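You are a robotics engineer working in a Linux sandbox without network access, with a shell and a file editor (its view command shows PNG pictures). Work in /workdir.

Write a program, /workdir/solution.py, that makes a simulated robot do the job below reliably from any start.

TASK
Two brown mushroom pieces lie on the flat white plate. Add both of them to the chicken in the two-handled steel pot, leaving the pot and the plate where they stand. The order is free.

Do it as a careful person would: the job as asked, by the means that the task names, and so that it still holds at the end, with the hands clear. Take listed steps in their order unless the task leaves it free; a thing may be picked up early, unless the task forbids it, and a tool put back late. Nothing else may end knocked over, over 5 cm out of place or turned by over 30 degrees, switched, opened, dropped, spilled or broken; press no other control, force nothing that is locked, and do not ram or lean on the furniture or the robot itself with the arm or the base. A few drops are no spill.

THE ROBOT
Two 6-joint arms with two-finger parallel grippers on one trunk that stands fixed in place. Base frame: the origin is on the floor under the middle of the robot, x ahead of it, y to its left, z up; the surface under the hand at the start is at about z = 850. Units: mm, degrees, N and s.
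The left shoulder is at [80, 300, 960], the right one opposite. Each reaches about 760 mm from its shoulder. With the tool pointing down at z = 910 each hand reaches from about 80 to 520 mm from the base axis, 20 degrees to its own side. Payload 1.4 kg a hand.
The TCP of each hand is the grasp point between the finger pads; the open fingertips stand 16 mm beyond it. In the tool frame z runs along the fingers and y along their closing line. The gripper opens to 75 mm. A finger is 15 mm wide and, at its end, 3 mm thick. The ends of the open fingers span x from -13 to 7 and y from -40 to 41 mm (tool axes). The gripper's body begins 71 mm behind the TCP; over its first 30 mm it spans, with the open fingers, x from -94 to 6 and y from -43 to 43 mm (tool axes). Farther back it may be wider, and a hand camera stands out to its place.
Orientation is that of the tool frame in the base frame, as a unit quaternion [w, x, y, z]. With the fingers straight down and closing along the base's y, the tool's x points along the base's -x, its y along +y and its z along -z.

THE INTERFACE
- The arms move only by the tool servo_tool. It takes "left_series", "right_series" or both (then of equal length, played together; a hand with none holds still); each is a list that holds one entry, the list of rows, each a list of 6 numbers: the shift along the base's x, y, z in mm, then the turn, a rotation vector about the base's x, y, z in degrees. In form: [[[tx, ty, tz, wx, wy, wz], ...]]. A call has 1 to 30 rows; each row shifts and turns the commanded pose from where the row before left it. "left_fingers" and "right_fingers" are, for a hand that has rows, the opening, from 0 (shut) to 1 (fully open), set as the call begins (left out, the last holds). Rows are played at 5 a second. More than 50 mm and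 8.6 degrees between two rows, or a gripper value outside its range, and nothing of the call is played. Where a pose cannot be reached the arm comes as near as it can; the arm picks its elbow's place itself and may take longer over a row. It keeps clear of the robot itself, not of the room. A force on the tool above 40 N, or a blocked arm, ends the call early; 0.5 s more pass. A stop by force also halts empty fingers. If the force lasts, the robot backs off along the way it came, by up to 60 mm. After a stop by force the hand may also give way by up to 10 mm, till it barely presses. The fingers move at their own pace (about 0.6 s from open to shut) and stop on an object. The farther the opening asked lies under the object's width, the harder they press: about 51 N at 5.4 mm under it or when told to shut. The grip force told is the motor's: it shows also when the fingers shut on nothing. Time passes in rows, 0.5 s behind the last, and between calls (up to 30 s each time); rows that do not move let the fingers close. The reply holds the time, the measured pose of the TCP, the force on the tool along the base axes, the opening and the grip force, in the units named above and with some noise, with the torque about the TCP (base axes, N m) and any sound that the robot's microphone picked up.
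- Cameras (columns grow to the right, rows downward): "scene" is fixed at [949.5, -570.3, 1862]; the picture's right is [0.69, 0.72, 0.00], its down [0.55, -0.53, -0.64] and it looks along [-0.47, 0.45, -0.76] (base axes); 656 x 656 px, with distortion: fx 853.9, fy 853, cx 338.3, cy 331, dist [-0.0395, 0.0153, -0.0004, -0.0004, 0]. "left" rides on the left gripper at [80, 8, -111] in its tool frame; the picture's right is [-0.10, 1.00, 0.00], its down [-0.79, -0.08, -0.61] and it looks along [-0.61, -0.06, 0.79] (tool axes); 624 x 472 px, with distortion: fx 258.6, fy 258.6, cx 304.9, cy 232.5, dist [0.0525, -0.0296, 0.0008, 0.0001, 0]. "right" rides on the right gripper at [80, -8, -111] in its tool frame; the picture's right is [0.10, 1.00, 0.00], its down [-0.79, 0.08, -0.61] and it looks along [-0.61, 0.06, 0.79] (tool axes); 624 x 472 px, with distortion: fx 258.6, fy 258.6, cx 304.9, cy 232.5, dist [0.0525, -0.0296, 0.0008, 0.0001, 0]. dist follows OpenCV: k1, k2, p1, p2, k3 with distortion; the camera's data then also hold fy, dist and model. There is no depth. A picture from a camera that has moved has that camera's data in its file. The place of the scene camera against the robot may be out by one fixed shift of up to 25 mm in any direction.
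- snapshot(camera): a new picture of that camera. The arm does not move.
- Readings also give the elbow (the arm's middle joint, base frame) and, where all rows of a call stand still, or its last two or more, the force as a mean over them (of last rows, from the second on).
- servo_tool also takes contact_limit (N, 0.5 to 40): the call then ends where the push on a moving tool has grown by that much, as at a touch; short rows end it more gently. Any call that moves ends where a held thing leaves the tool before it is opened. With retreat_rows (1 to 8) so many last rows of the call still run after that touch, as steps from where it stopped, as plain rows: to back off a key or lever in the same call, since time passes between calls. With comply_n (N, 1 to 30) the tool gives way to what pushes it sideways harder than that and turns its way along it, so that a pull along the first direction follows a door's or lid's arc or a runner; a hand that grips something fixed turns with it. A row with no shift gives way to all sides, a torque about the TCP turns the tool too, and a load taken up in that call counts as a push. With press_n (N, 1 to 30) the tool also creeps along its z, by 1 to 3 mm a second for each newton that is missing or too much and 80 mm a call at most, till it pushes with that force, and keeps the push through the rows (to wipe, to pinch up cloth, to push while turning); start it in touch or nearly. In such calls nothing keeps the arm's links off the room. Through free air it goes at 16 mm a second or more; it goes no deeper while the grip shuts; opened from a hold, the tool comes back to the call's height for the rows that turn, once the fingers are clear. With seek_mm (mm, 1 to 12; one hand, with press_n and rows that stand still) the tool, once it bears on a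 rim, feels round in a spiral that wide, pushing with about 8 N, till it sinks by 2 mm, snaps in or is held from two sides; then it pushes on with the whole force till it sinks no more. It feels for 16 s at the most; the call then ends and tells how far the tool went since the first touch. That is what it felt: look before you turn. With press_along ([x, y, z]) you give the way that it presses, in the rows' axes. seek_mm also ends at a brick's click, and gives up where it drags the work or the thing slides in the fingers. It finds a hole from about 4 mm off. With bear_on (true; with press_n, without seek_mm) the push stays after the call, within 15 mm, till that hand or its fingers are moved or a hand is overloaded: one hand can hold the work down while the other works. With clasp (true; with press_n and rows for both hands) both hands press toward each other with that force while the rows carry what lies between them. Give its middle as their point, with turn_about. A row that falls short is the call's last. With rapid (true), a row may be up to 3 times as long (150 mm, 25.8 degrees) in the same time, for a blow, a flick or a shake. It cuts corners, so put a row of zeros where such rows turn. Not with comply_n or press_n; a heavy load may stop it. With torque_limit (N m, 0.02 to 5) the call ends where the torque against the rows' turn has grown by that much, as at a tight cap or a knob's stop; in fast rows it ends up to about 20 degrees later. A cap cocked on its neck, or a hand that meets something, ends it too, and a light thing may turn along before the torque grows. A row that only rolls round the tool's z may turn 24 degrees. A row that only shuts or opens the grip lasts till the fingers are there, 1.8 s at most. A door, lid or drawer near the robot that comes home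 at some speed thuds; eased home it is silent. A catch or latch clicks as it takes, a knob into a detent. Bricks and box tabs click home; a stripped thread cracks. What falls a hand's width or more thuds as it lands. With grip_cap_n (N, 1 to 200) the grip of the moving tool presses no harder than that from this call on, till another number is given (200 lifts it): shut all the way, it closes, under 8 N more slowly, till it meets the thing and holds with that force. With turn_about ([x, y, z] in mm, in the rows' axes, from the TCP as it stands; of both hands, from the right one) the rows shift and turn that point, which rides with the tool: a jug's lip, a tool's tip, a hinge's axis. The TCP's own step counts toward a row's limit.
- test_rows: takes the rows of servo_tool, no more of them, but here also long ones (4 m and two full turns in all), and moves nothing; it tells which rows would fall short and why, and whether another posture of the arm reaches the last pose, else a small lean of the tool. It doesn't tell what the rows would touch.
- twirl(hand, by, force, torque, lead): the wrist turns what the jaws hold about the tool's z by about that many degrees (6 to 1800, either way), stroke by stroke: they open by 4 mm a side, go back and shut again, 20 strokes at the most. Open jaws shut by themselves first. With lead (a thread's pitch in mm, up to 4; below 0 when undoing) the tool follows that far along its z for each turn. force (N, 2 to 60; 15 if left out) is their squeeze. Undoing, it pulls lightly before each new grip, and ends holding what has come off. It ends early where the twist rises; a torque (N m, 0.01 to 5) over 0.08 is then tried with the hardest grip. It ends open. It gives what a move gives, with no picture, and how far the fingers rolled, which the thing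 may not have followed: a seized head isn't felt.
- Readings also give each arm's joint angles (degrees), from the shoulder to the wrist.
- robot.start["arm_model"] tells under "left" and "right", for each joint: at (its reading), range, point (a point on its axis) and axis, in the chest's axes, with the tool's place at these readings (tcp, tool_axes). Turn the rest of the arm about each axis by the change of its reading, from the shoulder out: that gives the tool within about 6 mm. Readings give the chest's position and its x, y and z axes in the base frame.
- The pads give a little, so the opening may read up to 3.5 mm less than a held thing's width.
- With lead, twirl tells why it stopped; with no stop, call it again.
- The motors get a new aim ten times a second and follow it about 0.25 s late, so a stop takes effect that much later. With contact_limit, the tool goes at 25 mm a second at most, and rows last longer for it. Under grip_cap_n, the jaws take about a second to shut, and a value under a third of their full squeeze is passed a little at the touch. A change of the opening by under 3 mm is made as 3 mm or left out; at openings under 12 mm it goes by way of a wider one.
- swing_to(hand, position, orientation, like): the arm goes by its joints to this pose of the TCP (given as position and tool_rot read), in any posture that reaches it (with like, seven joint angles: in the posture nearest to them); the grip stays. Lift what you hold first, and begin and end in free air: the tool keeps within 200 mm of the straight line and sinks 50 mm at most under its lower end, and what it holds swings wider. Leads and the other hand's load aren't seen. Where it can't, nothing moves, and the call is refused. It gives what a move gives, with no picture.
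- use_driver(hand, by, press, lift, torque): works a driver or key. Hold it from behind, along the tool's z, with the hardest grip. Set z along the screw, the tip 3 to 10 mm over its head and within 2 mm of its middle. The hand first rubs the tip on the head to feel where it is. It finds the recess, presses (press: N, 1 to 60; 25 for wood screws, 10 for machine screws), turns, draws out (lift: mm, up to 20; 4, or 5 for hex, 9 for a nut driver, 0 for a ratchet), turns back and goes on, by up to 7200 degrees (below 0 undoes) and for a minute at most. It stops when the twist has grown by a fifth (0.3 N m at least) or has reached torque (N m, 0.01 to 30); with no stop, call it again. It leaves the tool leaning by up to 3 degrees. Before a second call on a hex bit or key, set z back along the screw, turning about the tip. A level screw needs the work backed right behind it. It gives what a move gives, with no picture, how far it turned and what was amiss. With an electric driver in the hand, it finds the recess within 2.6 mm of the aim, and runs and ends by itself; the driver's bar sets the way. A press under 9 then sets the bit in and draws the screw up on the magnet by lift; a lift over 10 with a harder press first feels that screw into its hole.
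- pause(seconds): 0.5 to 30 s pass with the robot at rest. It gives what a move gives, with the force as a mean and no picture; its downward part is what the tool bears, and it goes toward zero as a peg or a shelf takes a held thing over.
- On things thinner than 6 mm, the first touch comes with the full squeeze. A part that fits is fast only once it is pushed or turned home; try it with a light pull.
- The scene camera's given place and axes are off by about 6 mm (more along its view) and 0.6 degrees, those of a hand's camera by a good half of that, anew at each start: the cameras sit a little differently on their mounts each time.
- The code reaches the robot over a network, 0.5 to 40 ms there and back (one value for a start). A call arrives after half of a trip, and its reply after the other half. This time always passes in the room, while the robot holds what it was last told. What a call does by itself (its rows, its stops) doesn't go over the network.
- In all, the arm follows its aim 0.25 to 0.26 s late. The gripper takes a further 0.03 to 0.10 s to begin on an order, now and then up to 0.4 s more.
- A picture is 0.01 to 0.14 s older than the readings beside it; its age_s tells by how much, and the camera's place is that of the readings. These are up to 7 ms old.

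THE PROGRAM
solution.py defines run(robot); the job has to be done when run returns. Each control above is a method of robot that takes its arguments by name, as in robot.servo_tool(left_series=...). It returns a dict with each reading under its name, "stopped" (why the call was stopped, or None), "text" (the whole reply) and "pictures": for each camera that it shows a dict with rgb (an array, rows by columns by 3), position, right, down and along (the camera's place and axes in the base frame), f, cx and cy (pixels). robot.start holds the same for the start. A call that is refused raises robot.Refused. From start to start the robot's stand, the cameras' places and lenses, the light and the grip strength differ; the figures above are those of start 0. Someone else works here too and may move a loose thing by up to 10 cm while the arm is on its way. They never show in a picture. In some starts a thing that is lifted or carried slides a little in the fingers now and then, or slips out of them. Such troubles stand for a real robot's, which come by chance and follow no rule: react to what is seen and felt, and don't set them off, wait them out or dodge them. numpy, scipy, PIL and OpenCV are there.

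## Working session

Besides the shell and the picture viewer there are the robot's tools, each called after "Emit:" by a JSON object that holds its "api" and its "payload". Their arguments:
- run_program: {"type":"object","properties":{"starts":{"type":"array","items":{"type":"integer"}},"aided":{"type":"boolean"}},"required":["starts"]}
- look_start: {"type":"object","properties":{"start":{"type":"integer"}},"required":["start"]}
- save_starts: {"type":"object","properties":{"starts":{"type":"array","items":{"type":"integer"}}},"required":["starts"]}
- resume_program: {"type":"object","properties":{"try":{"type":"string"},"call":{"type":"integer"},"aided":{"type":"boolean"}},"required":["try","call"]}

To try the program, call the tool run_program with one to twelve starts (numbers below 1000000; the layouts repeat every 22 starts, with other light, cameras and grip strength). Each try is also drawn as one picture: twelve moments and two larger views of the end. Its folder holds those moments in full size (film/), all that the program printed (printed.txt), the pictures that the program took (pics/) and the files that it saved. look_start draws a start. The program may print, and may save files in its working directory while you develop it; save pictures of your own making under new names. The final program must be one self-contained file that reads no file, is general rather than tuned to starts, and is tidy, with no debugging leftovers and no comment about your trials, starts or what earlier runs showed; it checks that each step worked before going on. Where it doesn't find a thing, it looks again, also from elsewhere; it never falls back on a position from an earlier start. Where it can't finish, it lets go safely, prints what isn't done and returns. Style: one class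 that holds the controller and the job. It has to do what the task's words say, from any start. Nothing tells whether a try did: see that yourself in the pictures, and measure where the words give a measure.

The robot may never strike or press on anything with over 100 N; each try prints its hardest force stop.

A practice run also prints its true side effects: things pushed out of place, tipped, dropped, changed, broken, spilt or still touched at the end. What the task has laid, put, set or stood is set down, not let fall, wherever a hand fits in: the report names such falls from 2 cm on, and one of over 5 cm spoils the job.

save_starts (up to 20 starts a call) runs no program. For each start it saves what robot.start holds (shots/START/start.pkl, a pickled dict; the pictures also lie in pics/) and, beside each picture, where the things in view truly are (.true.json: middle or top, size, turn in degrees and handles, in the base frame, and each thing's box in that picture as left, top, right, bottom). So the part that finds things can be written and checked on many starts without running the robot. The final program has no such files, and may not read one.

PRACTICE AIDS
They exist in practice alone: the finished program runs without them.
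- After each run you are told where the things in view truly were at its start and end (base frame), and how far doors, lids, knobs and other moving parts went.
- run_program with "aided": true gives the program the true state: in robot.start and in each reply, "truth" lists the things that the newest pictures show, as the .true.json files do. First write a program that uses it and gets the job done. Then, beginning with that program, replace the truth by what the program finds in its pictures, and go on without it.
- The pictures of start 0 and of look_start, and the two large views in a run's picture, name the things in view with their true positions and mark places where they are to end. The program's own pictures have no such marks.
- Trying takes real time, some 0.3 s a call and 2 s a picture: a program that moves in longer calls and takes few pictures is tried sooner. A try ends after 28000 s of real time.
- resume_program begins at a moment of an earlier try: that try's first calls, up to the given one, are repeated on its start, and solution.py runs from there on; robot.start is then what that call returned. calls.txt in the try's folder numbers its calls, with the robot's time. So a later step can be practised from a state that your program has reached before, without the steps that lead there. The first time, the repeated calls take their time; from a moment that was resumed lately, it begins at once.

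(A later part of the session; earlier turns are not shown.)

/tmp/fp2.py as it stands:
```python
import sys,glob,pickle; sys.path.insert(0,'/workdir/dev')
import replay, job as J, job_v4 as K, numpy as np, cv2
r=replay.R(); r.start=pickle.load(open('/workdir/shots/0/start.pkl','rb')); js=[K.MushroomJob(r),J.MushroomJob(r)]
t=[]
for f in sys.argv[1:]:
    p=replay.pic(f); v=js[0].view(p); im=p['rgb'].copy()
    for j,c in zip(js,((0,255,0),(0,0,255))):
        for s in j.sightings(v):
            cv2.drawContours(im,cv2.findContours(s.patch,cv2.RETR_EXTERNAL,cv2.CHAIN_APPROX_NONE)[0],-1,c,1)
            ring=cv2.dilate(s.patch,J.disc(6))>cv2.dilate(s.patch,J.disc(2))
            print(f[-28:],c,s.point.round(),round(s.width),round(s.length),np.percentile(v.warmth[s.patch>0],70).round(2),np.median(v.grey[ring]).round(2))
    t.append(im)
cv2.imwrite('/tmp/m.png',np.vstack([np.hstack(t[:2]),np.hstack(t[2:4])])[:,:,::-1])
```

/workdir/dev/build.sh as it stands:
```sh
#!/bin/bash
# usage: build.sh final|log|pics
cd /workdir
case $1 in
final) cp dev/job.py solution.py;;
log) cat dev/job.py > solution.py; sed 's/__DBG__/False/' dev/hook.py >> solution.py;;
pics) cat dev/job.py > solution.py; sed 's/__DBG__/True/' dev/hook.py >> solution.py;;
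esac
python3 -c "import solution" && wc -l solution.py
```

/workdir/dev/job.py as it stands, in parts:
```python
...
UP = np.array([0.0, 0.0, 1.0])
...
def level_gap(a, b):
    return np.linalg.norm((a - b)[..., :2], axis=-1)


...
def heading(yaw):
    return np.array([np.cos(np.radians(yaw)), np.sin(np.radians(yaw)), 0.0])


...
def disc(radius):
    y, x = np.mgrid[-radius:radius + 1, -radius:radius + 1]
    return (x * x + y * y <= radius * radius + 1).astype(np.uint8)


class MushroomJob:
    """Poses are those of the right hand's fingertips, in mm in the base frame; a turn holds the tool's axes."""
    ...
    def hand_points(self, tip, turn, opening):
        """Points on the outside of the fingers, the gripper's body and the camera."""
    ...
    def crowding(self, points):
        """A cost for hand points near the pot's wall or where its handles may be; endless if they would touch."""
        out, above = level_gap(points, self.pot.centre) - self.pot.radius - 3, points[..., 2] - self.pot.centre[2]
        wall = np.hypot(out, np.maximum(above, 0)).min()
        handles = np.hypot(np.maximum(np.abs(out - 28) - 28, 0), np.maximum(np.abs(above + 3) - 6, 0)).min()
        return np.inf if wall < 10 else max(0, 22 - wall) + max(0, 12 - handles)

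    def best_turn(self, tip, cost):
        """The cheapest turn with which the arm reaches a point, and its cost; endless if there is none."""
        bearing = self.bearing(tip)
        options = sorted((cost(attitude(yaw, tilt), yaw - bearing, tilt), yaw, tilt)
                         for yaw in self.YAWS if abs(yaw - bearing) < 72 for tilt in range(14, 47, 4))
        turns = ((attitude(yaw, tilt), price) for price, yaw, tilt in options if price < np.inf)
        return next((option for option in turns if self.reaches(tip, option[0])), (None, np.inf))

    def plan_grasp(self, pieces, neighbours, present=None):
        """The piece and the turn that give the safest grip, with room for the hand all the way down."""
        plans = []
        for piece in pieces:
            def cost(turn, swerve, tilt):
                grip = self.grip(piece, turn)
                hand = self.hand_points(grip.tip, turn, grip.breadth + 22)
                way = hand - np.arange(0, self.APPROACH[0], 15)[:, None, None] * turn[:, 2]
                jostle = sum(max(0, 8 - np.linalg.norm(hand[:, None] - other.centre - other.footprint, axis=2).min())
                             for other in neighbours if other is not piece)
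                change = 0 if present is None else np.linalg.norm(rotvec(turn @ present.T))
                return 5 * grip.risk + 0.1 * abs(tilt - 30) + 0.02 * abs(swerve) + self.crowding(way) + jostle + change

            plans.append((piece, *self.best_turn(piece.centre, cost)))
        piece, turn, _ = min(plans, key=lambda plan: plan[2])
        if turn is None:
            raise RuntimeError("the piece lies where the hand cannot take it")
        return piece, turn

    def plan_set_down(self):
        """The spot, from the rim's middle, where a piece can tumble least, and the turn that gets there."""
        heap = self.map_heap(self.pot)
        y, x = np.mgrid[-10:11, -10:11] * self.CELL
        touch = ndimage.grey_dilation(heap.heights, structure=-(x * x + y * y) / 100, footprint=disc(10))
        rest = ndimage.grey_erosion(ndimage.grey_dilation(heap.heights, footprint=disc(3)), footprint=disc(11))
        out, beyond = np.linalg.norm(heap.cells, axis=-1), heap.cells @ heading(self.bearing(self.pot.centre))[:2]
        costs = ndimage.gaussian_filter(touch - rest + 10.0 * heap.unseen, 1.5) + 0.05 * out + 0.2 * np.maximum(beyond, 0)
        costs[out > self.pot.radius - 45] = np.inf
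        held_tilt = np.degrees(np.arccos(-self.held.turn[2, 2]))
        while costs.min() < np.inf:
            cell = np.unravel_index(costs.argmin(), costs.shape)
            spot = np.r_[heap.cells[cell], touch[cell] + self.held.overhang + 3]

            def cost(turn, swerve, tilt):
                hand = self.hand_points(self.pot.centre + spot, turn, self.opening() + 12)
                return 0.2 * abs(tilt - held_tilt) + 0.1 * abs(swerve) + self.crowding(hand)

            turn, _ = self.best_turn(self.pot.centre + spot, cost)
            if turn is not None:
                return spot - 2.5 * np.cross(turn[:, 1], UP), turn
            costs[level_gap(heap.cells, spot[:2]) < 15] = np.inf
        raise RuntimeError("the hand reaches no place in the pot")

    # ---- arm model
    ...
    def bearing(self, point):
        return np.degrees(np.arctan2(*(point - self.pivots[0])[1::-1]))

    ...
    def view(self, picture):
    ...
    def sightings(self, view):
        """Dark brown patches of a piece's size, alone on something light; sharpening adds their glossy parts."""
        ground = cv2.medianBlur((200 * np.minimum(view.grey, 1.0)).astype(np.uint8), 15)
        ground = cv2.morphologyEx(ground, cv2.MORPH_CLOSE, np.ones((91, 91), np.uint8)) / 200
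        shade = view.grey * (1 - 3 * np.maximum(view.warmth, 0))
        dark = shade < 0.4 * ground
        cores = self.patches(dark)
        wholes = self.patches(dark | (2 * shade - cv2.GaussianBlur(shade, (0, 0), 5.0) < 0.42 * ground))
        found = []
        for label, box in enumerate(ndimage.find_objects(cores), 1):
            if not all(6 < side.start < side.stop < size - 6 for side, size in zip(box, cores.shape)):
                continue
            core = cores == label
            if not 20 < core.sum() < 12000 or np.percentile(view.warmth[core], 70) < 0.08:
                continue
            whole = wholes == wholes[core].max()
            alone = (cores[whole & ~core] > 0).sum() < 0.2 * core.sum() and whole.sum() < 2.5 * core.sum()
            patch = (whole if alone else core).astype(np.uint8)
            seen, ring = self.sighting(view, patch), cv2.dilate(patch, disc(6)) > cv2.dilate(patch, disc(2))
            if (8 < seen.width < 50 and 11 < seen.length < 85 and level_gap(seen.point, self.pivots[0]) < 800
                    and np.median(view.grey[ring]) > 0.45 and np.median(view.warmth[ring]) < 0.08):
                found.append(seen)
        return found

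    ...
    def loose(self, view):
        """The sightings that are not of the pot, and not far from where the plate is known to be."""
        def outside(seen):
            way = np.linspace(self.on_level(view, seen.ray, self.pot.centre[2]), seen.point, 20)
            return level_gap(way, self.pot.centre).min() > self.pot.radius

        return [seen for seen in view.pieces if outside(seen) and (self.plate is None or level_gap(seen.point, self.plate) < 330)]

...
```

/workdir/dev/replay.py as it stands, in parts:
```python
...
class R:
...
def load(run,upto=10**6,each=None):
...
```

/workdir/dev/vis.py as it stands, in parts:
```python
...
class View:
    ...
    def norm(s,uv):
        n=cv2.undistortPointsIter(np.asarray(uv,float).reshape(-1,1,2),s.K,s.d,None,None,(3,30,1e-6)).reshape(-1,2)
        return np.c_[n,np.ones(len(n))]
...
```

```bash
cd /workdir && cat > /tmp/fp5.py <<'E'
import pickle,numpy as np
np.set_printoptions(precision=3,suppress=True,linewidth=200)
o=sum((pickle.load(open(f'/tmp/fp3_{h}.pkl','rb')) for h in (0,1)),[])
on=[s for s in o if 390<s[1][0]<500 and 10<s[1][1]<180 and s[3]<45 and s[4][0]<0.105]
for s in sorted(on,key=lambda s:s[4][0]): print('ON',s[0][5:],s[1][:2].round(),round(s[2]),round(s[3]),s[4],round(s[5],2))
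off=[s for s in o if not(390<s[1][0]<500 and 10<s[1][1]<180) and not (470<s[1][0]<720 and -290<s[1][1]<-30) and np.hypot(s[1][0]-450,s[1][1]-100)<380]
print([(round(s[2]),round(s[3]),round(float(s[4][0]),3)) for s in sorted(off,key=lambda s:-s[4][0]) if s[3]<50][:16])
print('true lengths',np.percentile([s[3] for s in o if 390<s[1][0]<500 and 10<s[1][1]<180 and s[4][0]>0.08],[0,1,50,99,100]))
E
python3 /tmp/fp5.py; python3 /tmp/fp2.py runs/020_start10/pics/304_right.png runs/022_start27/pics/042_right.png runs/022_start23/pics/108_right.png runs/023_start33/pics/038_right.png
```

```text
ON /18/pics/000_scene.png [441.  22.] 9 40 [0.022 0.027] 152.05
ON /3/pics/000_scene.png [488. 142.] 9 37 [0.043 0.044] 6.88
ON 020_start16/pics/037_right.png [475. 157.] 14 22 [0.075 0.097] 1.39
ON 022_start27/pics/042_right.png [463. 134.] 13 18 [0.084 0.1  ] 1.29
ON 022_start26/pics/038_right.png [471.  88.] 14 26 [0.086 0.108] 1.37
ON 023_start36/pics/038_right.png [471. 136.] 13 18 [0.086 0.099] 1.35
ON 021_start15/pics/041_right.png [459. 110.] 17 28 [0.087 0.107] 1.39
ON 020_start16/pics/054_right.png [475. 156.] 15 23 [0.087 0.107] 1.3
ON 022_start29/pics/079_right.png [467. 107.] 15 20 [0.092 0.111] 1.28
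ON 022_start21/pics/111_right.png [470. 138.] 13 21 [0.093 0.107] 1.37
ON 021_start10/pics/047_right.png [469. 136.] 17 28 [0.093 0.112] 1.33
ON 022_start24/pics/037_right.png [475. 133.] 14 18 [0.094 0.111] 1.35
ON 022_start25/pics/040_right.png [419. 137.] 17 24 [0.094 0.115] 1.32
ON 021_start17/pics/041_right.png [480. 148.] 15 23 [0.097 0.112] 1.6
ON 021_start9/pics/042_right.png [414. 174.] 19 21 [0.097 0.112] 15.79
ON 022_start23/pics/043_right.png [471.  89.] 15 24 [0.098 0.118] 1.41
ON 022_start29/pics/119_right.png [467.  88.] 14 25 [0.1  0.12] 1.38
ON 021_start8/pics/037_right.png [469. 123.] 13 18 [0.102 0.118] 1.28
ON 022_start30/pics/037_right.png [472. 130.] 13 19 [0.104 0.119] 1.3
ON 022_start21/pics/070_right.png [461. 117.] 14 18 [0.105 0.121] 1.23
[(14, 23, 0.26), (23, 34, 0.241), (21, 36, 0.239), (25, 33, 0.226), (28, 34, 0.224), (28, 34, 0.223), (28, 34, 0.214), (28, 33, 0.213), (18, 35, 0.2), (16, 29, 0.195), (18, 34, 0.191), (16, 30, 0.19), (16, 30, 0.184), (18, 30, 0.18), (18, 33, 0.179), (16, 29, 0.176)]
true lengths [17.977 20.668 30.003 38.518 41.324]
0_start10/pics/304_right.png (0, 255, 0) [427.  15. 863.] 24 36 0.27 0.93
0_start10/pics/304_right.png (0, 255, 0) [744. -66. 863.] 14 23 0.26 0.86
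0_start10/pics/304_right.png (0, 0, 255) [426.  15. 863.] 25 37 0.26 0.95
0_start10/pics/304_right.png (0, 0, 255) [744. -66. 863.] 14 23 0.26 0.86
2_start27/pics/042_right.png (0, 255, 0) [457.  81. 863.] 23 26 0.25 0.57
2_start27/pics/042_right.png (0, 255, 0) [463. 132. 863.] 13 16 0.08 0.63
2_start27/pics/042_right.png (0, 0, 255) [457.  81. 863.] 23 26 0.24 0.58
2_start27/pics/042_right.png (0, 0, 255) [463. 134. 863.] 13 18 0.08 0.66
2_start23/pics/108_right.png (0, 255, 0) [457.  35. 863.] 23 33 0.18 0.77
2_start23/pics/108_right.png (0, 0, 255) [457.  35. 863.] 23 33 0.18 0.77
3_start33/pics/038_right.png (0, 255, 0) [463.  87. 863.] 25 28 0.26 0.76
3_start33/pics/038_right.png (0, 255, 0) [465. 137. 863.] 10 14 0.11 0.74
3_start33/pics/038_right.png (0, 0, 255) [463.  87. 863.] 25 28 0.26 0.79
3_start33/pics/038_right.png (0, 0, 255) [467. 144. 863.] 15 20 0.1 0.91
```

View /tmp/m.png

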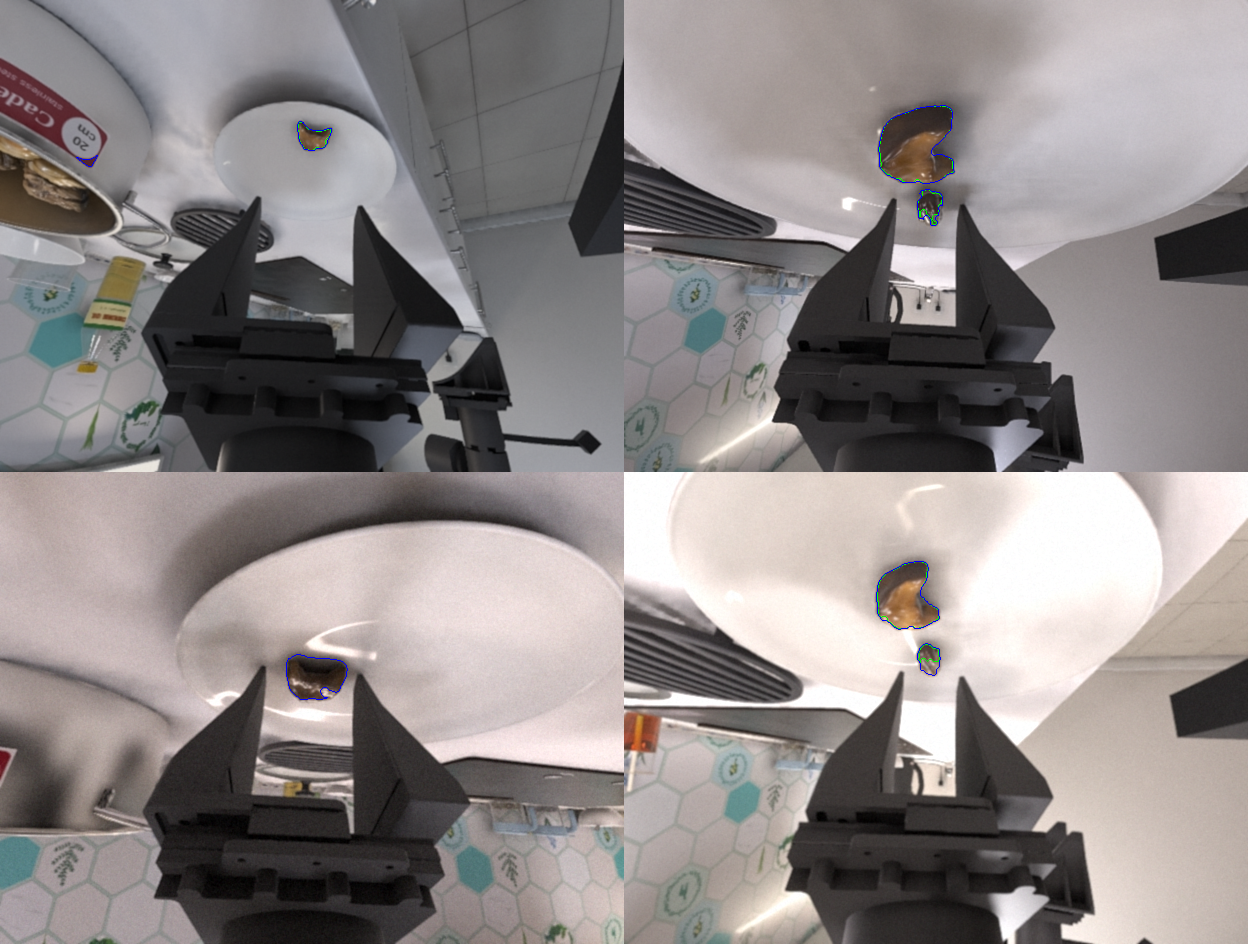

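```bash
cd /workdir && python3 - <<'E'
p='dev/job.py'; s=open(p).read()
def rep(a,b):
    global s
    assert s.count(a)==1,a; s=s.replace(a,b)
rep('np.percentile(view.warmth[core], 70) < 0.08:','np.percentile(view.warmth[core], 70) < 0.04:')
rep('''        """The sightings that are not of the pot, and not far from where the plate is known to be."""''','''        """The plainly brown sightings that are not of the pot, and not far from where the plate is known to be."""''')
rep('''        return [seen for seen in view.pieces if outside(seen) and (self.plate is None or level_gap(seen.point, self.plate) < 330)]''',
'''        return [seen for seen in view.pieces if np.percentile(view.warmth[seen.patch > 0], 70) > 0.08 and outside(seen)
                and (self.plate is None or level_gap(seen.point, self.plate) < 330)]''')
open(p,'w').write(s)
E
cat > /tmp/sd.py <<'E'
import sys,glob,pickle,re; sys.path.insert(0,'/workdir/dev')
import replay, job as J, numpy as np
from types import SimpleNamespace as N
from scipy import ndimage
from job import *
np.set_printoptions(precision=0,suppress=True)
for run in sys.argv[1:]:
    n=int(run.split('start')[1]); r=replay.R(); r.start=pickle.load(open(f'/workdir/shots/{n}/start.pkl','rb')); self=J.MushroomJob(r)
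    H=pickle.load(open(run+'/heaps.pkl','rb')); k=-1
    for l in open(run+'/log.txt'):
        if l.startswith('POT'): k+=1; rad=float(l.split(']')[1].split()[0])
        if not l.startswith('SPOT'): continue
        h,u,c=H[k]; half=len(h)//2; w=float(l.split()[-1]); oh=float(l.split()[-3])
        heap=N(cells=2.0*np.moveaxis(np.mgrid[-half:half+1,-half:half+1],0,-1),heights=h,unseen=u); self.pot=N(centre=c,radius=rad)
        y, x = np.mgrid[-10:11, -10:11] * self.CELL
        touch = ndimage.grey_dilation(heap.heights, structure=-(x * x + y * y) / 100, footprint=disc(10))
        rest = ndimage.grey_erosion(ndimage.grey_dilation(heap.heights, footprint=disc(3)), footprint=disc(11))
        out, beyond = np.linalg.norm(heap.cells, axis=-1), heap.cells @ heading(self.bearing(self.pot.centre))[:2]
        costs = ndimage.gaussian_filter(touch - rest + 10.0 * heap.unseen, 1.5) + 0.05 * out + 0.2 * np.maximum(beyond, 0)
        costs[out > self.pot.radius - 45] = np.inf
        txt=[]
        for _ in range(5):
            cell = np.unravel_index(costs.argmin(), costs.shape); spot = np.r_[heap.cells[cell], touch[cell] + oh + 3]
            def cost(turn, swerve, tilt):
                return 0.2 * abs(tilt - 30) + 0.1 * abs(swerve) + self.crowding(self.hand_points(c + spot, turn, w + 12))
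            t,pr=self.best_turn(c+spot,cost)
            txt.append('%s %.0f+%.1f y%s'%(spot[:2],costs[cell],pr,None if t is None else round(np.degrees(np.arctan2(-t[1,0],-t[0,0]))-self.bearing(c+spot))))
            costs[level_gap(heap.cells, spot[:2]) < 10] = np.inf
        print(n,'w%.0f'%w,' | '.join(txt))
E
python3 /tmp/sd.py runs/023_start{31,27,36,34,32} runs/021_start8 runs/022_start{21,29}
```

```text
31 w15 [ -6. -30.] 8+0.1 y-1 | [-30.  42.] 9+2.0 y20 | [-28.  32.] 10+0.1 y1 | [ -6. -20.] 11+0.2 y-2 | [-18. -14.] 11+0.2 y2
31 w30 [-30.  42.] 8+8.7 y70 | [-28.  32.] 9+2.1 y21 | [-40.   8.] 10+0.2 y-2 | [-34.  16.] 11+0.2 y-2 | [-32.   2.] 11+0.1 y-1
27 w29 [-32.  40.] 7+9.6 y23 | [-30.  30.] 8+2.2 y-1 | [-40.  32.] 8+8.9 y-42 | [-38.  14.] 8+0.0 y0 | [ -4. -28.] 9+0.0 y0
27 w14 [ -6. -30.] 8+0.0 y0 | [-18. -14.] 10+0.1 y-1 | [-18.  36.] 10+0.1 y-1 | [ -8. -14.] 10+0.1 y-1 | [-46.   2.] 11+0.1 y1
36 w14 [-28.  36.] 8+0.1 y-1 | [ -6. -28.] 9+0.1 y1 | [-38.  10.] 9+0.1 y1 | [-22. -12.] 9+0.1 y-1 | [-30.  26.] 9+0.0 y0
36 w14 [ -6. -28.] 9+0.1 y1 | [-28.  42.] 9+1.8 y18 | [ -6. -18.] 10+0.0 y0 | [ -8. -38.] 11+0.1 y1 | [  2. -34.] 12+0.1 y1
36 w30 [-28.  42.] 9+9.0 y23 | [-46.  22.] 12+4.6 y-46 | [-38.   8.] 12+0.1 y1 | [-36.  36.] 13+10.6 y33 | [-36.  18.] 13+0.4 y0
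34 w13 [-28.  34.] 8+0.1 y1 | [ -6. -28.] 10+0.1 y-1 | [-20. -12.] 11+0.1 y1 | [-40.  10.] 11+0.2 y-2 | [-30.  24.] 11+0.2 y2
34 w29 [-20. -12.] 8+0.1 y1 | [-10. -16.] 9+0.2 y2 | [ -8. -32.] 9+0.1 y-1 | [-32.   0.] 9+0.0 y0 | [-12.  -6.] 11+0.1 y1
32 w14 [-30.  44.] 8+2.9 y23 | [-30.  34.] 9+0.1 y-1 | [ -8. -30.] 9+0.1 y1 | [-30.  24.] 11+0.0 y0 | [-18. -14.] 12+0.1 y-1
32 w30 [ -8. -30.] 9+0.0 y0 | [-18. -14.] 11+0.2 y-2 | [ -6. -20.] 11+0.1 y-1 | [-48.   4.] 11+1.0 y-10 | [ -6. -40.] 11+1.2 y1
8 w14 [-28.  42.] 6+2.3 y19 | [-28.  32.] 7+0.0 y0 | [ -4. -26.] 9+0.1 y1 | [-34.  24.] 9+0.0 y0 | [-20. -12.] 9+0.1 y-1
8 w14 [-40.  10.] 9+0.1 y1 | [-26.  32.] 9+0.0 y0 | [ -4. -26.] 9+0.1 y1 | [-34.  18.] 9+0.1 y1 | [ -6. -16.] 10+0.0 y0
8 w30 [-44.  12.] 8+2.4 y-24 | [-28.  28.] 8+2.1 y0 | [-36.  20.] 8+2.2 y-19 | [ -6. -30.] 9+0.1 y1 | [-48.   2.] 9+1.8 y-18
21 w28 [-32.  40.] 7+9.3 y28 | [-30.  30.] 8+2.5 y-1 | [-18. -14.] 8+0.1 y-1 | [ -6. -28.] 8+0.1 y1 | [ -8. -18.] 9+0.0 y0
21 w13 [-18. -14.] 9+0.1 y-1 | [ -6. -30.] 9+0.1 y1 | [-18.  38.] 9+0.1 y-1 | [ -8. -16.] 10+0.1 y-1 | [-10.  32.] 11+0.8 y0
29 w30 [-30.  40.] 7+9.4 y33 | [ -6. -28.] 8+0.1 y1 | [-38.  34.] 8+5.7 y-57 | [-28.  30.] 8+1.8 y-1 | [-40.  12.] 9+0.1 y1
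29 w13 [ -8. -30.] 8+0.1 y1 | [-14.  36.] 9+0.1 y-1 | [-6. 30.] 10+0.0 y0 | [-18. -14.] 10+0.1 y-1 | [ -8. -16.] 11+0.1 y-1
```

```bash
cd /workdir && python3 - <<'E'
p='dev/job.py'; s=open(p).read()
def rep(a,b):
    global s
    assert s.count(a)==1,a; s=s.replace(a,b)
rep('"""The spot, from the rim\'s middle, where a piece can tumble least, and the turn that gets there."""','"""A spot, from the rim\'s middle, where a piece can hardly tumble and the hand has room, and the turn for it."""')
rep('''        while costs.min() < np.inf:
''','''        plans = []
        while len(plans) < 5 and costs.min() < np.inf:
''')
rep('''            turn, _ = self.best_turn(self.pot.centre + spot, cost)
            if turn is not None:
                return spot - 2.5 * np.cross(turn[:, 1], UP), turn
            costs[level_gap(heap.cells, spot[:2]) < 15] = np.inf
        raise RuntimeError("the hand reaches no place in the pot")
''','''            turn, price = self.best_turn(self.pot.centre + spot, cost)
            if turn is not None:
                plans.append((costs[cell] + price, spot - 2.5 * np.cross(turn[:, 1], UP), turn))
            costs[level_gap(heap.cells, spot[:2]) < 10] = np.inf
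        if not plans:
            raise RuntimeError("the hand reaches no place in the pot")
        return min(plans, key=lambda plan: plan[0])[1:]
''')
open(p,'w').write(s)
E
diff dev/job_v4.py dev/job.py | grep -c '^[<>]'; awk 'length>125' dev/job.py | wc -l; dev/build.sh log
```

```text
50
1
937 solution.py
```

Emit:
{"api": "run_program", "payload": {"starts": [33,31,37,38,39,40,41,42]}}

```text
start 33: the program ran to its end; ended at 232 s after 170 calls; force stops 0; side effects: none; picture: runs/024_start33/film.png
truly, at the start (base frame, mm): mushroom piece middle [471.0, 149.0, 863.0], turned -90.0 degrees; mushroom piece middle [468.0, 90.0, 862.0], turned -90.0 degrees; side plate middle [470.0, 120.0, 860.0], turned -90.0 degrees; chicken piece middle [535.0, -94.0, 892.0], turned -123.0 degrees; chicken piece middle [549.0, -104.0, 869.0], turned -114.0 degrees; chicken piece middle [639.0, -200.0, 892.0], turned -156.0 degrees; chicken piece middle [575.0, -104.0, 896.0], turned -60.0 degrees; steel pot middle [610.0, -130.0, 901.0], turned -90.0 degrees; chicken piece middle [566.0, -76.0, 892.0], turned -133.0 degrees; chicken piece middle [640.0, -155.0, 880.0], turned -133.0 degrees; chicken piece middle [625.0, -120.0, 897.0], turned -18.0 degrees; chicken piece middle [669.0, -177.0, 879.0], turned -75.0 degrees; chicken piece middle [595.0, -68.0, 896.0], turned -69.0 degrees; chicken piece middle [615.0, -83.0, 910.0], turned -97.0 degrees; chicken piece middle [673.0, -157.0, 866.0], turned 64.0 degrees; trivet middle [675.0, 150.0, 859.0], turned -90.0 degrees
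truly, at the end (base frame, mm): mushroom piece middle [586.0, -100.0, 912.0], turned -157.0 degrees; mushroom piece middle [589.0, -137.0, 907.0], turned -90.0 degrees; chicken piece middle [538.0, -167.0, 907.0], turned -95.0 degrees; chicken piece middle [535.0, -94.0, 892.0], turned -123.0 degrees; chicken piece middle [561.0, -141.0, 897.0], turned -84.0 degrees; chicken piece middle [549.0, -104.0, 869.0], turned -114.0 degrees; chicken piece middle [566.0, -76.0, 892.0], turned -133.0 degrees; chicken piece middle [575.0, -103.0, 895.0], turned -60.0 degrees; chicken piece middle [573.0, -193.0, 904.0], turned -151.0 degrees; ginger slice middle [588.0, -128.0, 887.0], turned -95.0 degrees; chicken piece middle [595.0, -68.0, 896.0], turned -68.0 degrees; chicken piece middle [597.0, -162.0, 890.0], turned -140.0 degrees; chicken piece middle [592.0, -114.0, 869.0], turned -128.0 degrees; ginger slice middle [611.0, -138.0, 903.0], turned -1.0 degrees; steel pot middle [610.0, -130.0, 901.0], turned -90.0 degrees; chicken piece middle [615.0, -83.0, 910.0], turned -97.0 degrees
truly, parts that move: right ring key slides from 0 (shut) to 2 (open) mm: -0 at the start, -0 to -0 on the way, -0 at the end; hob plus key slides from 0 (shut) to 2 (open) mm: -0 at the start, -0 to -0 on the way, -0 at the end; left food cupboard door turns from 0 (shut) to 108 (open) degrees: 0 at the start, 0 to 0 on the way, 0 at the end
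Both mushroom pieces are in the pot.

start 31: the program ran to its end; ended at 234 s after 171 calls; force stops 0; side effects: none; picture: runs/024_start31/film.png
truly, at the start (base frame, mm): mushroom piece middle [421.0, 149.0, 863.0], turned -90.0 degrees; mushroom piece middle [418.0, 90.0, 862.0], turned -90.0 degrees; chicken piece middle [488.0, -167.0, 908.0], turned -98.0 degrees; chicken piece middle [523.0, -193.0, 904.0], turned -151.0 degrees; side plate middle [420.0, 120.0, 860.0], turned -90.0 degrees; chicken piece middle [511.0, -141.0, 897.0], turned -84.0 degrees; chicken piece middle [547.0, -161.0, 890.0], turned -140.0 degrees; chicken piece middle [589.0, -200.0, 892.0], turned -156.0 degrees; chicken piece middle [499.0, -104.0, 869.0], turned -114.0 degrees; ginger slice middle [538.0, -128.0, 889.0], turned -93.0 degrees; chicken piece middle [485.0, -94.0, 892.0], turned -123.0 degrees; ginger slice middle [561.0, -138.0, 903.0], turned -1.0 degrees; chicken piece middle [542.0, -114.0, 869.0], turned -128.0 degrees; steel pot middle [560.0, -130.0, 901.0], turned -90.0 degrees; chicken piece middle [574.0, -140.0, 869.0], turned 51.0 degrees; chicken piece middle [525.0, -104.0, 896.0], turned -60.0 degrees
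truly, at the end (base frame, mm): mushroom piece middle [554.0, -163.0, 914.0], turned -160.0 degrees; mushroom piece middle [533.0, -100.0, 912.0], turned -73.0 degrees; chicken piece middle [485.0, -94.0, 892.0], turned -124.0 degrees; chicken piece middle [488.0, -167.0, 906.0], turned -95.0 degrees; chicken piece middle [511.0, -141.0, 897.0], turned -83.0 degrees; chicken piece middle [499.0, -104.0, 869.0], turned -114.0 degrees; chicken piece middle [515.0, -76.0, 892.0], turned -133.0 degrees; chicken piece middle [525.0, -103.0, 895.0], turned -60.0 degrees; chicken piece middle [523.0, -193.0, 904.0], turned -151.0 degrees; chicken piece middle [545.0, -68.0, 896.0], turned -68.0 degrees; ginger slice middle [540.0, -135.0, 879.0], turned -92.0 degrees; chicken piece middle [547.0, -161.0, 890.0], turned -141.0 degrees; ginger slice middle [561.0, -138.0, 903.0], turned -1.0 degrees; chicken piece middle [542.0, -114.0, 869.0], turned -128.0 degrees; chicken piece middle [565.0, -83.0, 909.0], turned -98.0 degrees; steel pot middle [560.0, -130.0, 901.0], turned -90.0 degrees
Both mushroom pieces are in the pot.

start 37: the program ran to its end; ended at 218 s after 155 calls; force stops 0; side effects: none; picture: runs/024_start37/film.png
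truly, at the start (base frame, mm): mushroom piece middle [471.0, 99.0, 863.0], turned -90.0 degrees; mushroom piece middle [468.0, 40.0, 862.0], turned -90.0 degrees; chicken piece middle [538.0, -217.0, 908.0], turned -98.0 degrees; chicken piece middle [573.0, -243.0, 904.0], turned -151.0 degrees; chicken piece middle [561.0, -191.0, 897.0], turned -84.0 degrees; chicken piece middle [597.0, -211.0, 890.0], turned -140.0 degrees; ginger slice middle [588.0, -178.0, 889.0], turned -93.0 degrees; chicken piece middle [575.0, -154.0, 896.0], turned -60.0 degrees; chicken piece middle [592.0, -164.0, 869.0], turned -128.0 degrees; side plate middle [470.0, 70.0, 860.0], turned -90.0 degrees; ginger slice middle [611.0, -188.0, 903.0], turned -1.0 degrees; chicken piece middle [639.0, -250.0, 892.0], turned -156.0 degrees; steel pot middle [610.0, -180.0, 901.0], turned -90.0 degrees; chicken piece middle [640.0, -205.0, 880.0], turned -133.0 degrees; chicken piece middle [625.0, -170.0, 897.0], turned -18.0 degrees; chicken piece middle [595.0, -118.0, 896.0], turned -69.0 degrees
truly, at the end (base frame, mm): mushroom piece middle [605.0, -209.0, 915.0], turned -167.0 degrees; mushroom piece middle [567.0, -173.0, 909.0], turned -86.0 degrees; chicken piece middle [538.0, -217.0, 907.0], turned -95.0 degrees; chicken piece middle [560.0, -191.0, 897.0], turned -82.0 degrees; chicken piece middle [575.0, -153.0, 895.0], turned -60.0 degrees; chicken piece middle [573.0, -243.0, 903.0], turned -151.0 degrees; chicken piece middle [595.0, -118.0, 896.0], turned -69.0 degrees; chicken piece middle [592.0, -164.0, 869.0], turned -128.0 degrees; chicken piece middle [596.0, -212.0, 890.0], turned -140.0 degrees; chicken piece middle [615.0, -133.0, 910.0], turned -97.0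 degrees; ginger slice middle [610.0, -188.0, 902.0], turned -2.0 degrees; steel pot middle [610.0, -180.0, 901.0], turned -90.0 degrees; side plate middle [470.0, 70.0, 860.0], turned -90.0 degrees; chicken piece middle [624.0, -170.0, 897.0], turned -18.0 degrees; chicken piece middle [650.0, -132.0, 910.0], turned -112.0 degrees; chicken piece middle [640.0, -205.0, 880.0], turned -132.0 degrees
Both mushroom pieces are in the pot.

start 38: the program ran to its end; ended at 214 s after 155 calls; force stops 0; side effects: none; picture: runs/024_start38/film.png
truly, at the start (base frame, mm): mushroom piece middle [471.0, 149.0, 863.0], turned -90.0 degrees; mushroom piece middle [468.0, 90.0, 862.0], turned -90.0 degrees; side plate middle [470.0, 120.0, 860.0], turned -90.0 degrees; chicken piece middle [538.0, -167.0, 908.0], turned -98.0 degrees; chicken piece middle [573.0, -193.0, 904.0], turned -151.0 degrees; chicken piece middle [561.0, -141.0, 897.0], turned -84.0 degrees; chicken piece middle [597.0, -161.0, 890.0], turned -140.0 degrees; chicken piece middle [549.0, -104.0, 869.0], turned -114.0 degrees; chicken piece middle [535.0, -94.0, 892.0], turned -123.0 degrees; ginger slice middle [588.0, -128.0, 889.0], turned -93.0 degrees; chicken piece middle [639.0, -200.0, 892.0], turned -156.0 degrees; chicken piece middle [634.0, -191.0, 866.0], turned 20.0 degrees; chicken piece middle [575.0, -104.0, 896.0], turned -60.0 degrees; ginger slice middle [611.0, -138.0, 903.0], turned -1.0 degrees; chicken piece middle [592.0, -114.0, 869.0], turned -128.0 degrees; steel pot middle [610.0, -130.0, 901.0], turned -90.0 degrees
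truly, at the end (base frame, mm): mushroom piece middle [580.0, -95.0, 913.0], turned -155.0 degrees; mushroom piece middle [604.0, -161.0, 915.0], turned -83.0 degrees; chicken piece middle [538.0, -167.0, 907.0], turned -95.0 degrees; chicken piece middle [535.0, -94.0, 892.0], turned -123.0 degrees; chicken piece middle [561.0, -141.0, 897.0], turned -84.0 degrees; chicken piece middle [549.0, -104.0, 869.0], turned -114.0 degrees; chicken piece middle [566.0, -76.0, 892.0], turned -133.0 degrees; chicken piece middle [575.0, -104.0, 896.0], turned -60.0 degrees; chicken piece middle [573.0, -193.0, 904.0], turned -151.0 degrees; ginger slice middle [588.0, -128.0, 888.0], turned -94.0 degrees; chicken piece middle [595.0, -68.0, 896.0], turned -68.0 degrees; chicken piece middle [597.0, -161.0, 890.0], turned -140.0 degrees; chicken piece middle [592.0, -114.0, 869.0], turned -128.0 degrees; ginger slice middle [611.0, -138.0, 903.0], turned -1.0 degrees; steel pot middle [610.0, -130.0, 901.0], turned -90.0 degrees; chicken piece middle [615.0, -83.0, 910.0], turned -97.0 degrees
Both mushroom pieces are in the pot.

start 39: the program ran to its end; ended at 221 s after 161 calls; force stops 0; side effects: none; picture: runs/024_start39/film.png
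truly, at the start (base frame, mm): mushroom piece middle [471.0, 149.0, 863.0], turned -90.0 degrees; mushroom piece middle [468.0, 90.0, 862.0], turned -90.0 degrees; chicken piece middle [538.0, -167.0, 908.0], turned -98.0 degrees; side plate middle [470.0, 120.0, 860.0], turned -90.0 degrees; chicken piece middle [573.0, -193.0, 904.0], turned -151.0 degrees; chicken piece middle [551.0, -152.0, 866.0], turned -69.0 degrees; chicken piece middle [584.0, -191.0, 865.0], turned -24.0 degrees; chicken piece middle [561.0, -141.0, 897.0], turned -84.0 degrees; chicken piece middle [597.0, -161.0, 890.0], turned -140.0 degrees; chicken piece middle [535.0, -94.0, 892.0], turned -123.0 degrees; chicken piece middle [549.0, -104.0, 869.0], turned -114.0 degrees; ginger slice middle [588.0, -128.0, 889.0], turned -93.0 degrees; chicken piece middle [639.0, -200.0, 892.0], turned -156.0 degrees; chicken piece middle [634.0, -191.0, 866.0], turned 20.0 degrees; chicken piece middle [575.0, -104.0, 896.0], turned -60.0 degrees; chicken piece middle [592.0, -114.0, 869.0], turned -128.0 degrees
truly, at the end (base frame, mm): mushroom piece middle [585.0, -98.0, 911.0], turned -164.0 degrees; mushroom piece middle [607.0, -162.0, 915.0], turned -84.0 degrees; chicken piece middle [538.0, -167.0, 906.0], turned -95.0 degrees; chicken piece middle [535.0, -94.0, 892.0], turned -124.0 degrees; chicken piece middle [561.0, -141.0, 897.0], turned -83.0 degrees; chicken piece middle [548.0, -104.0, 869.0], turned -114.0 degrees; chicken piece middle [551.0, -152.0, 866.0], turned -69.0 degrees; chicken piece middle [565.0, -76.0, 892.0], turned -134.0 degrees; chicken piece middle [575.0, -103.0, 895.0], turned -61.0 degrees; chicken piece middle [573.0, -193.0, 903.0], turned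 -151.0 degrees; ginger slice middle [590.0, -135.0, 879.0], turned -92.0 degrees; chicken piece middle [595.0, -68.0, 896.0], turned -68.0 degrees; chicken piece middle [597.0, -161.0, 890.0], turned -141.0 degrees; chicken piece middle [586.0, -70.0, 869.0], turned -162.0 degrees; chicken piece middle [592.0, -114.0, 869.0], turned -128.0 degrees; ginger slice middle [610.0, -138.0, 903.0], turned -1.0 degrees
Setback: the arm was stopped: stopped in row 9 (right hand): the held thing left the tool; the commanded pose is now the measured one
Setback: the arm was stopped: stopped in row 10 (right hand): the held thing left the tool; the commanded pose is now the measured one
Both mushroom pieces are in the pot.

start 40: the program ran to its end; ended at 234 s after 173 calls; force stops 0; side effects: none; picture: runs/024_start40/film.png
truly, at the start (base frame, mm): mushroom piece middle [471.0, 149.0, 863.0], turned -90.0 degrees; pot top [610.0, -130.0, 854.0], turned -90.0 degrees; mushroom piece middle [468.0, 90.0, 862.0], turned -90.0 degrees; side plate middle [470.0, 120.0, 860.0], turned -90.0 degrees; chicken piece middle [538.0, -167.0, 908.0], turned -98.0 degrees; chicken piece middle [573.0, -193.0, 904.0], turned -151.0 degrees; chicken piece middle [561.0, -141.0, 897.0], turned -84.0 degrees; chicken piece middle [597.0, -161.0, 890.0], turned -140.0 degrees; chicken piece middle [535.0, -94.0, 892.0], turned -123.0 degrees; chicken piece middle [549.0, -104.0, 869.0], turned -114.0 degrees; ginger slice middle [588.0, -128.0, 889.0], turned -93.0 degrees; chicken piece middle [575.0, -104.0, 896.0], turned -60.0 degrees; ginger slice middle [611.0, -138.0, 903.0], turned -1.0 degrees; chicken piece middle [592.0, -114.0, 869.0], turned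 -128.0 degrees; steel pot middle [610.0, -130.0, 901.0], turned -90.0 degrees; chicken piece middle [624.0, -140.0, 869.0], turned 51.0 degrees
truly, at the end (base frame, mm): mushroom piece middle [584.0, -99.0, 912.0], turned -154.0 degrees; pot top [610.0, -130.0, 854.0], turned -90.0 degrees; mushroom piece middle [601.0, -160.0, 915.0], turned -80.0 degrees; chicken piece middle [538.0, -167.0, 907.0], turned -95.0 degrees; chicken piece middle [535.0, -94.0, 892.0], turned -123.0 degrees; chicken piece middle [561.0, -141.0, 897.0], turned -84.0 degrees; chicken piece middle [549.0, -104.0, 869.0], turned -114.0 degrees; chicken piece middle [566.0, -76.0, 892.0], turned -133.0 degrees; chicken piece middle [575.0, -104.0, 896.0], turned -60.0 degrees; chicken piece middle [573.0, -193.0, 904.0], turned -151.0 degrees; ginger slice middle [588.0, -128.0, 888.0], turned -94.0 degrees; chicken piece middle [595.0, -68.0, 896.0], turned -68.0 degrees; chicken piece middle [597.0, -162.0, 890.0], turned -140.0 degrees; chicken piece middle [592.0, -114.0, 869.0], turned -128.0 degrees; ginger slice middle [611.0, -138.0, 903.0], turned -1.0 degrees; steel pot middle [610.0, -130.0, 901.0], turned -90.0 degrees
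Both mushroom pieces are in the pot.

start 41: the program ran to its end; ended at 220 s after 160 calls; force stops 0; side effects: none; picture: runs/024_start41/film.png
truly, at the start (base frame, mm): mushroom piece middle [471.0, 149.0, 863.0], turned -90.0 degrees; mushroom piece middle [468.0, 90.0, 862.0], turned -90.0 degrees; side plate middle [470.0, 120.0, 860.0], turned -90.0 degrees; chicken piece middle [538.0, -167.0, 908.0], turned -98.0 degrees; chicken piece middle [561.0, -141.0, 897.0], turned -84.0 degrees; chicken piece middle [597.0, -161.0, 890.0], turned -140.0 degrees; chicken piece middle [549.0, -104.0, 869.0], turned -114.0 degrees; chicken piece middle [535.0, -94.0, 892.0], turned -123.0 degrees; ginger slice middle [588.0, -128.0, 889.0], turned -93.0 degrees; chicken piece middle [639.0, -200.0, 892.0], turned -156.0 degrees; chicken piece middle [575.0, -104.0, 896.0], turned -60.0 degrees; ginger slice middle [611.0, -138.0, 903.0], turned -1.0 degrees; chicken piece middle [592.0, -114.0, 869.0], turned -128.0 degrees; steel pot middle [610.0, -130.0, 901.0], turned -90.0 degrees; chicken piece middle [640.0, -155.0, 880.0], turned -133.0 degrees; chicken piece middle [566.0, -76.0, 892.0], turned -133.0 degrees
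truly, at the end (base frame, mm): mushroom piece middle [600.0, -162.0, 914.0], turned -162.0 degrees; mushroom piece middle [575.0, -127.0, 909.0], turned -80.0 degrees; chicken piece middle [538.0, -167.0, 907.0], turned -95.0 degrees; chicken piece middle [535.0, -94.0, 892.0], turned -123.0 degrees; chicken piece middle [561.0, -141.0, 897.0], turned -84.0 degrees; chicken piece middle [549.0, -104.0, 869.0], turned -114.0 degrees; chicken piece middle [566.0, -76.0, 892.0], turned -133.0 degrees; chicken piece middle [575.0, -103.0, 896.0], turned -60.0 degrees; chicken piece middle [573.0, -193.0, 904.0], turned -151.0 degrees; ginger slice middle [588.0, -128.0, 888.0], turned -95.0 degrees; chicken piece middle [595.0, -68.0, 896.0], turned -69.0 degrees; chicken piece middle [597.0, -161.0, 890.0], turned -140.0 degrees; chicken piece middle [586.0, -70.0, 869.0], turned -162.0 degrees; chicken piece middle [592.0, -114.0, 869.0], turned -128.0 degrees; ginger slice middle [611.0, -138.0, 903.0], turned -1.0 degrees; chicken piece middle [615.0, -83.0, 910.0], turned -97.0 degrees
truly, parts that move: right ring key slides from 0 (shut) to 2 (open) mm: -0 at the start, -0 to -0 on the way, -0 at the end; hob plus key slides from 0 (shut) to 2 (open) mm: -0 at the start, -0 to -0 on the way, -0 at the end; left food cupboard door turns from 0 (shut) to 108 (open) degrees: 0 at the start, 0 to 0 on the way, 0 at the end
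Both mushroom pieces are in the pot.

start 42: the program ran to its end; ended at 223 s after 160 calls; force stops 0; side effects: mushroom broken; picture: runs/024_start42/film.png
truly, at the start (base frame, mm): mushroom piece middle [471.0, 149.0, 863.0], turned -90.0 degrees; mushroom piece middle [468.0, 90.0, 862.0], turned -90.0 degrees; side plate middle [470.0, 120.0, 860.0], turned -90.0 degrees; chicken piece middle [538.0, -167.0, 908.0], turned -98.0 degrees; chicken piece middle [573.0, -193.0, 904.0], turned -151.0 degrees; chicken piece middle [551.0, -152.0, 866.0], turned -69.0 degrees; chicken piece middle [561.0, -141.0, 897.0], turned -84.0 degrees; chicken piece middle [597.0, -161.0, 890.0], turned -140.0 degrees; chicken piece middle [549.0, -104.0, 869.0], turned -114.0 degrees; chicken piece middle [535.0, -94.0, 892.0], turned -123.0 degrees; ginger slice middle [588.0, -128.0, 889.0], turned -93.0 degrees; chicken piece middle [639.0, -200.0, 892.0], turned -156.0 degrees; chicken piece middle [634.0, -191.0, 866.0], turned 20.0 degrees; chicken piece middle [575.0, -104.0, 896.0], turned -60.0 degrees; ginger slice middle [611.0, -138.0, 903.0], turned -1.0 degrees; chicken piece middle [592.0, -114.0, 869.0], turned -128.0 degrees
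truly, at the end (base frame, mm): mushroom piece middle [602.0, -162.0, 914.0], turned -160.0 degrees; mushroom piece middle [584.0, -100.0, 912.0], turned -77.0 degrees; chicken piece middle [538.0, -167.0, 906.0], turned -96.0 degrees; chicken piece middle [535.0, -94.0, 892.0], turned -124.0 degrees; chicken piece middle [561.0, -141.0, 897.0], turned -84.0 degrees; chicken piece middle [549.0, -104.0, 869.0], turned -114.0 degrees; chicken piece middle [551.0, -152.0, 866.0], turned -69.0 degrees; chicken piece middle [566.0, -76.0, 892.0], turned -133.0 degrees; chicken piece middle [575.0, -103.0, 895.0], turned -60.0 degrees; chicken piece middle [573.0, -193.0, 904.0], turned -151.0 degrees; ginger slice middle [588.0, -129.0, 886.0], turned -95.0 degrees; chicken piece middle [595.0, -68.0, 896.0], turned -69.0 degrees; chicken piece middle [597.0, -162.0, 890.0], turned -140.0 degrees; chicken piece middle [592.0, -114.0, 869.0], turned -128.0 degrees; ginger slice middle [611.0, -138.0, 903.0], turned -1.0 degrees; steel pot middle [610.0, -130.0, 901.0], turned -90.0 degrees
Setback: the arm was stopped: stopped in row 6 (right hand): the held thing left the tool; the commanded pose is now the measured one
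Both mushroom pieces are in the pot.
```

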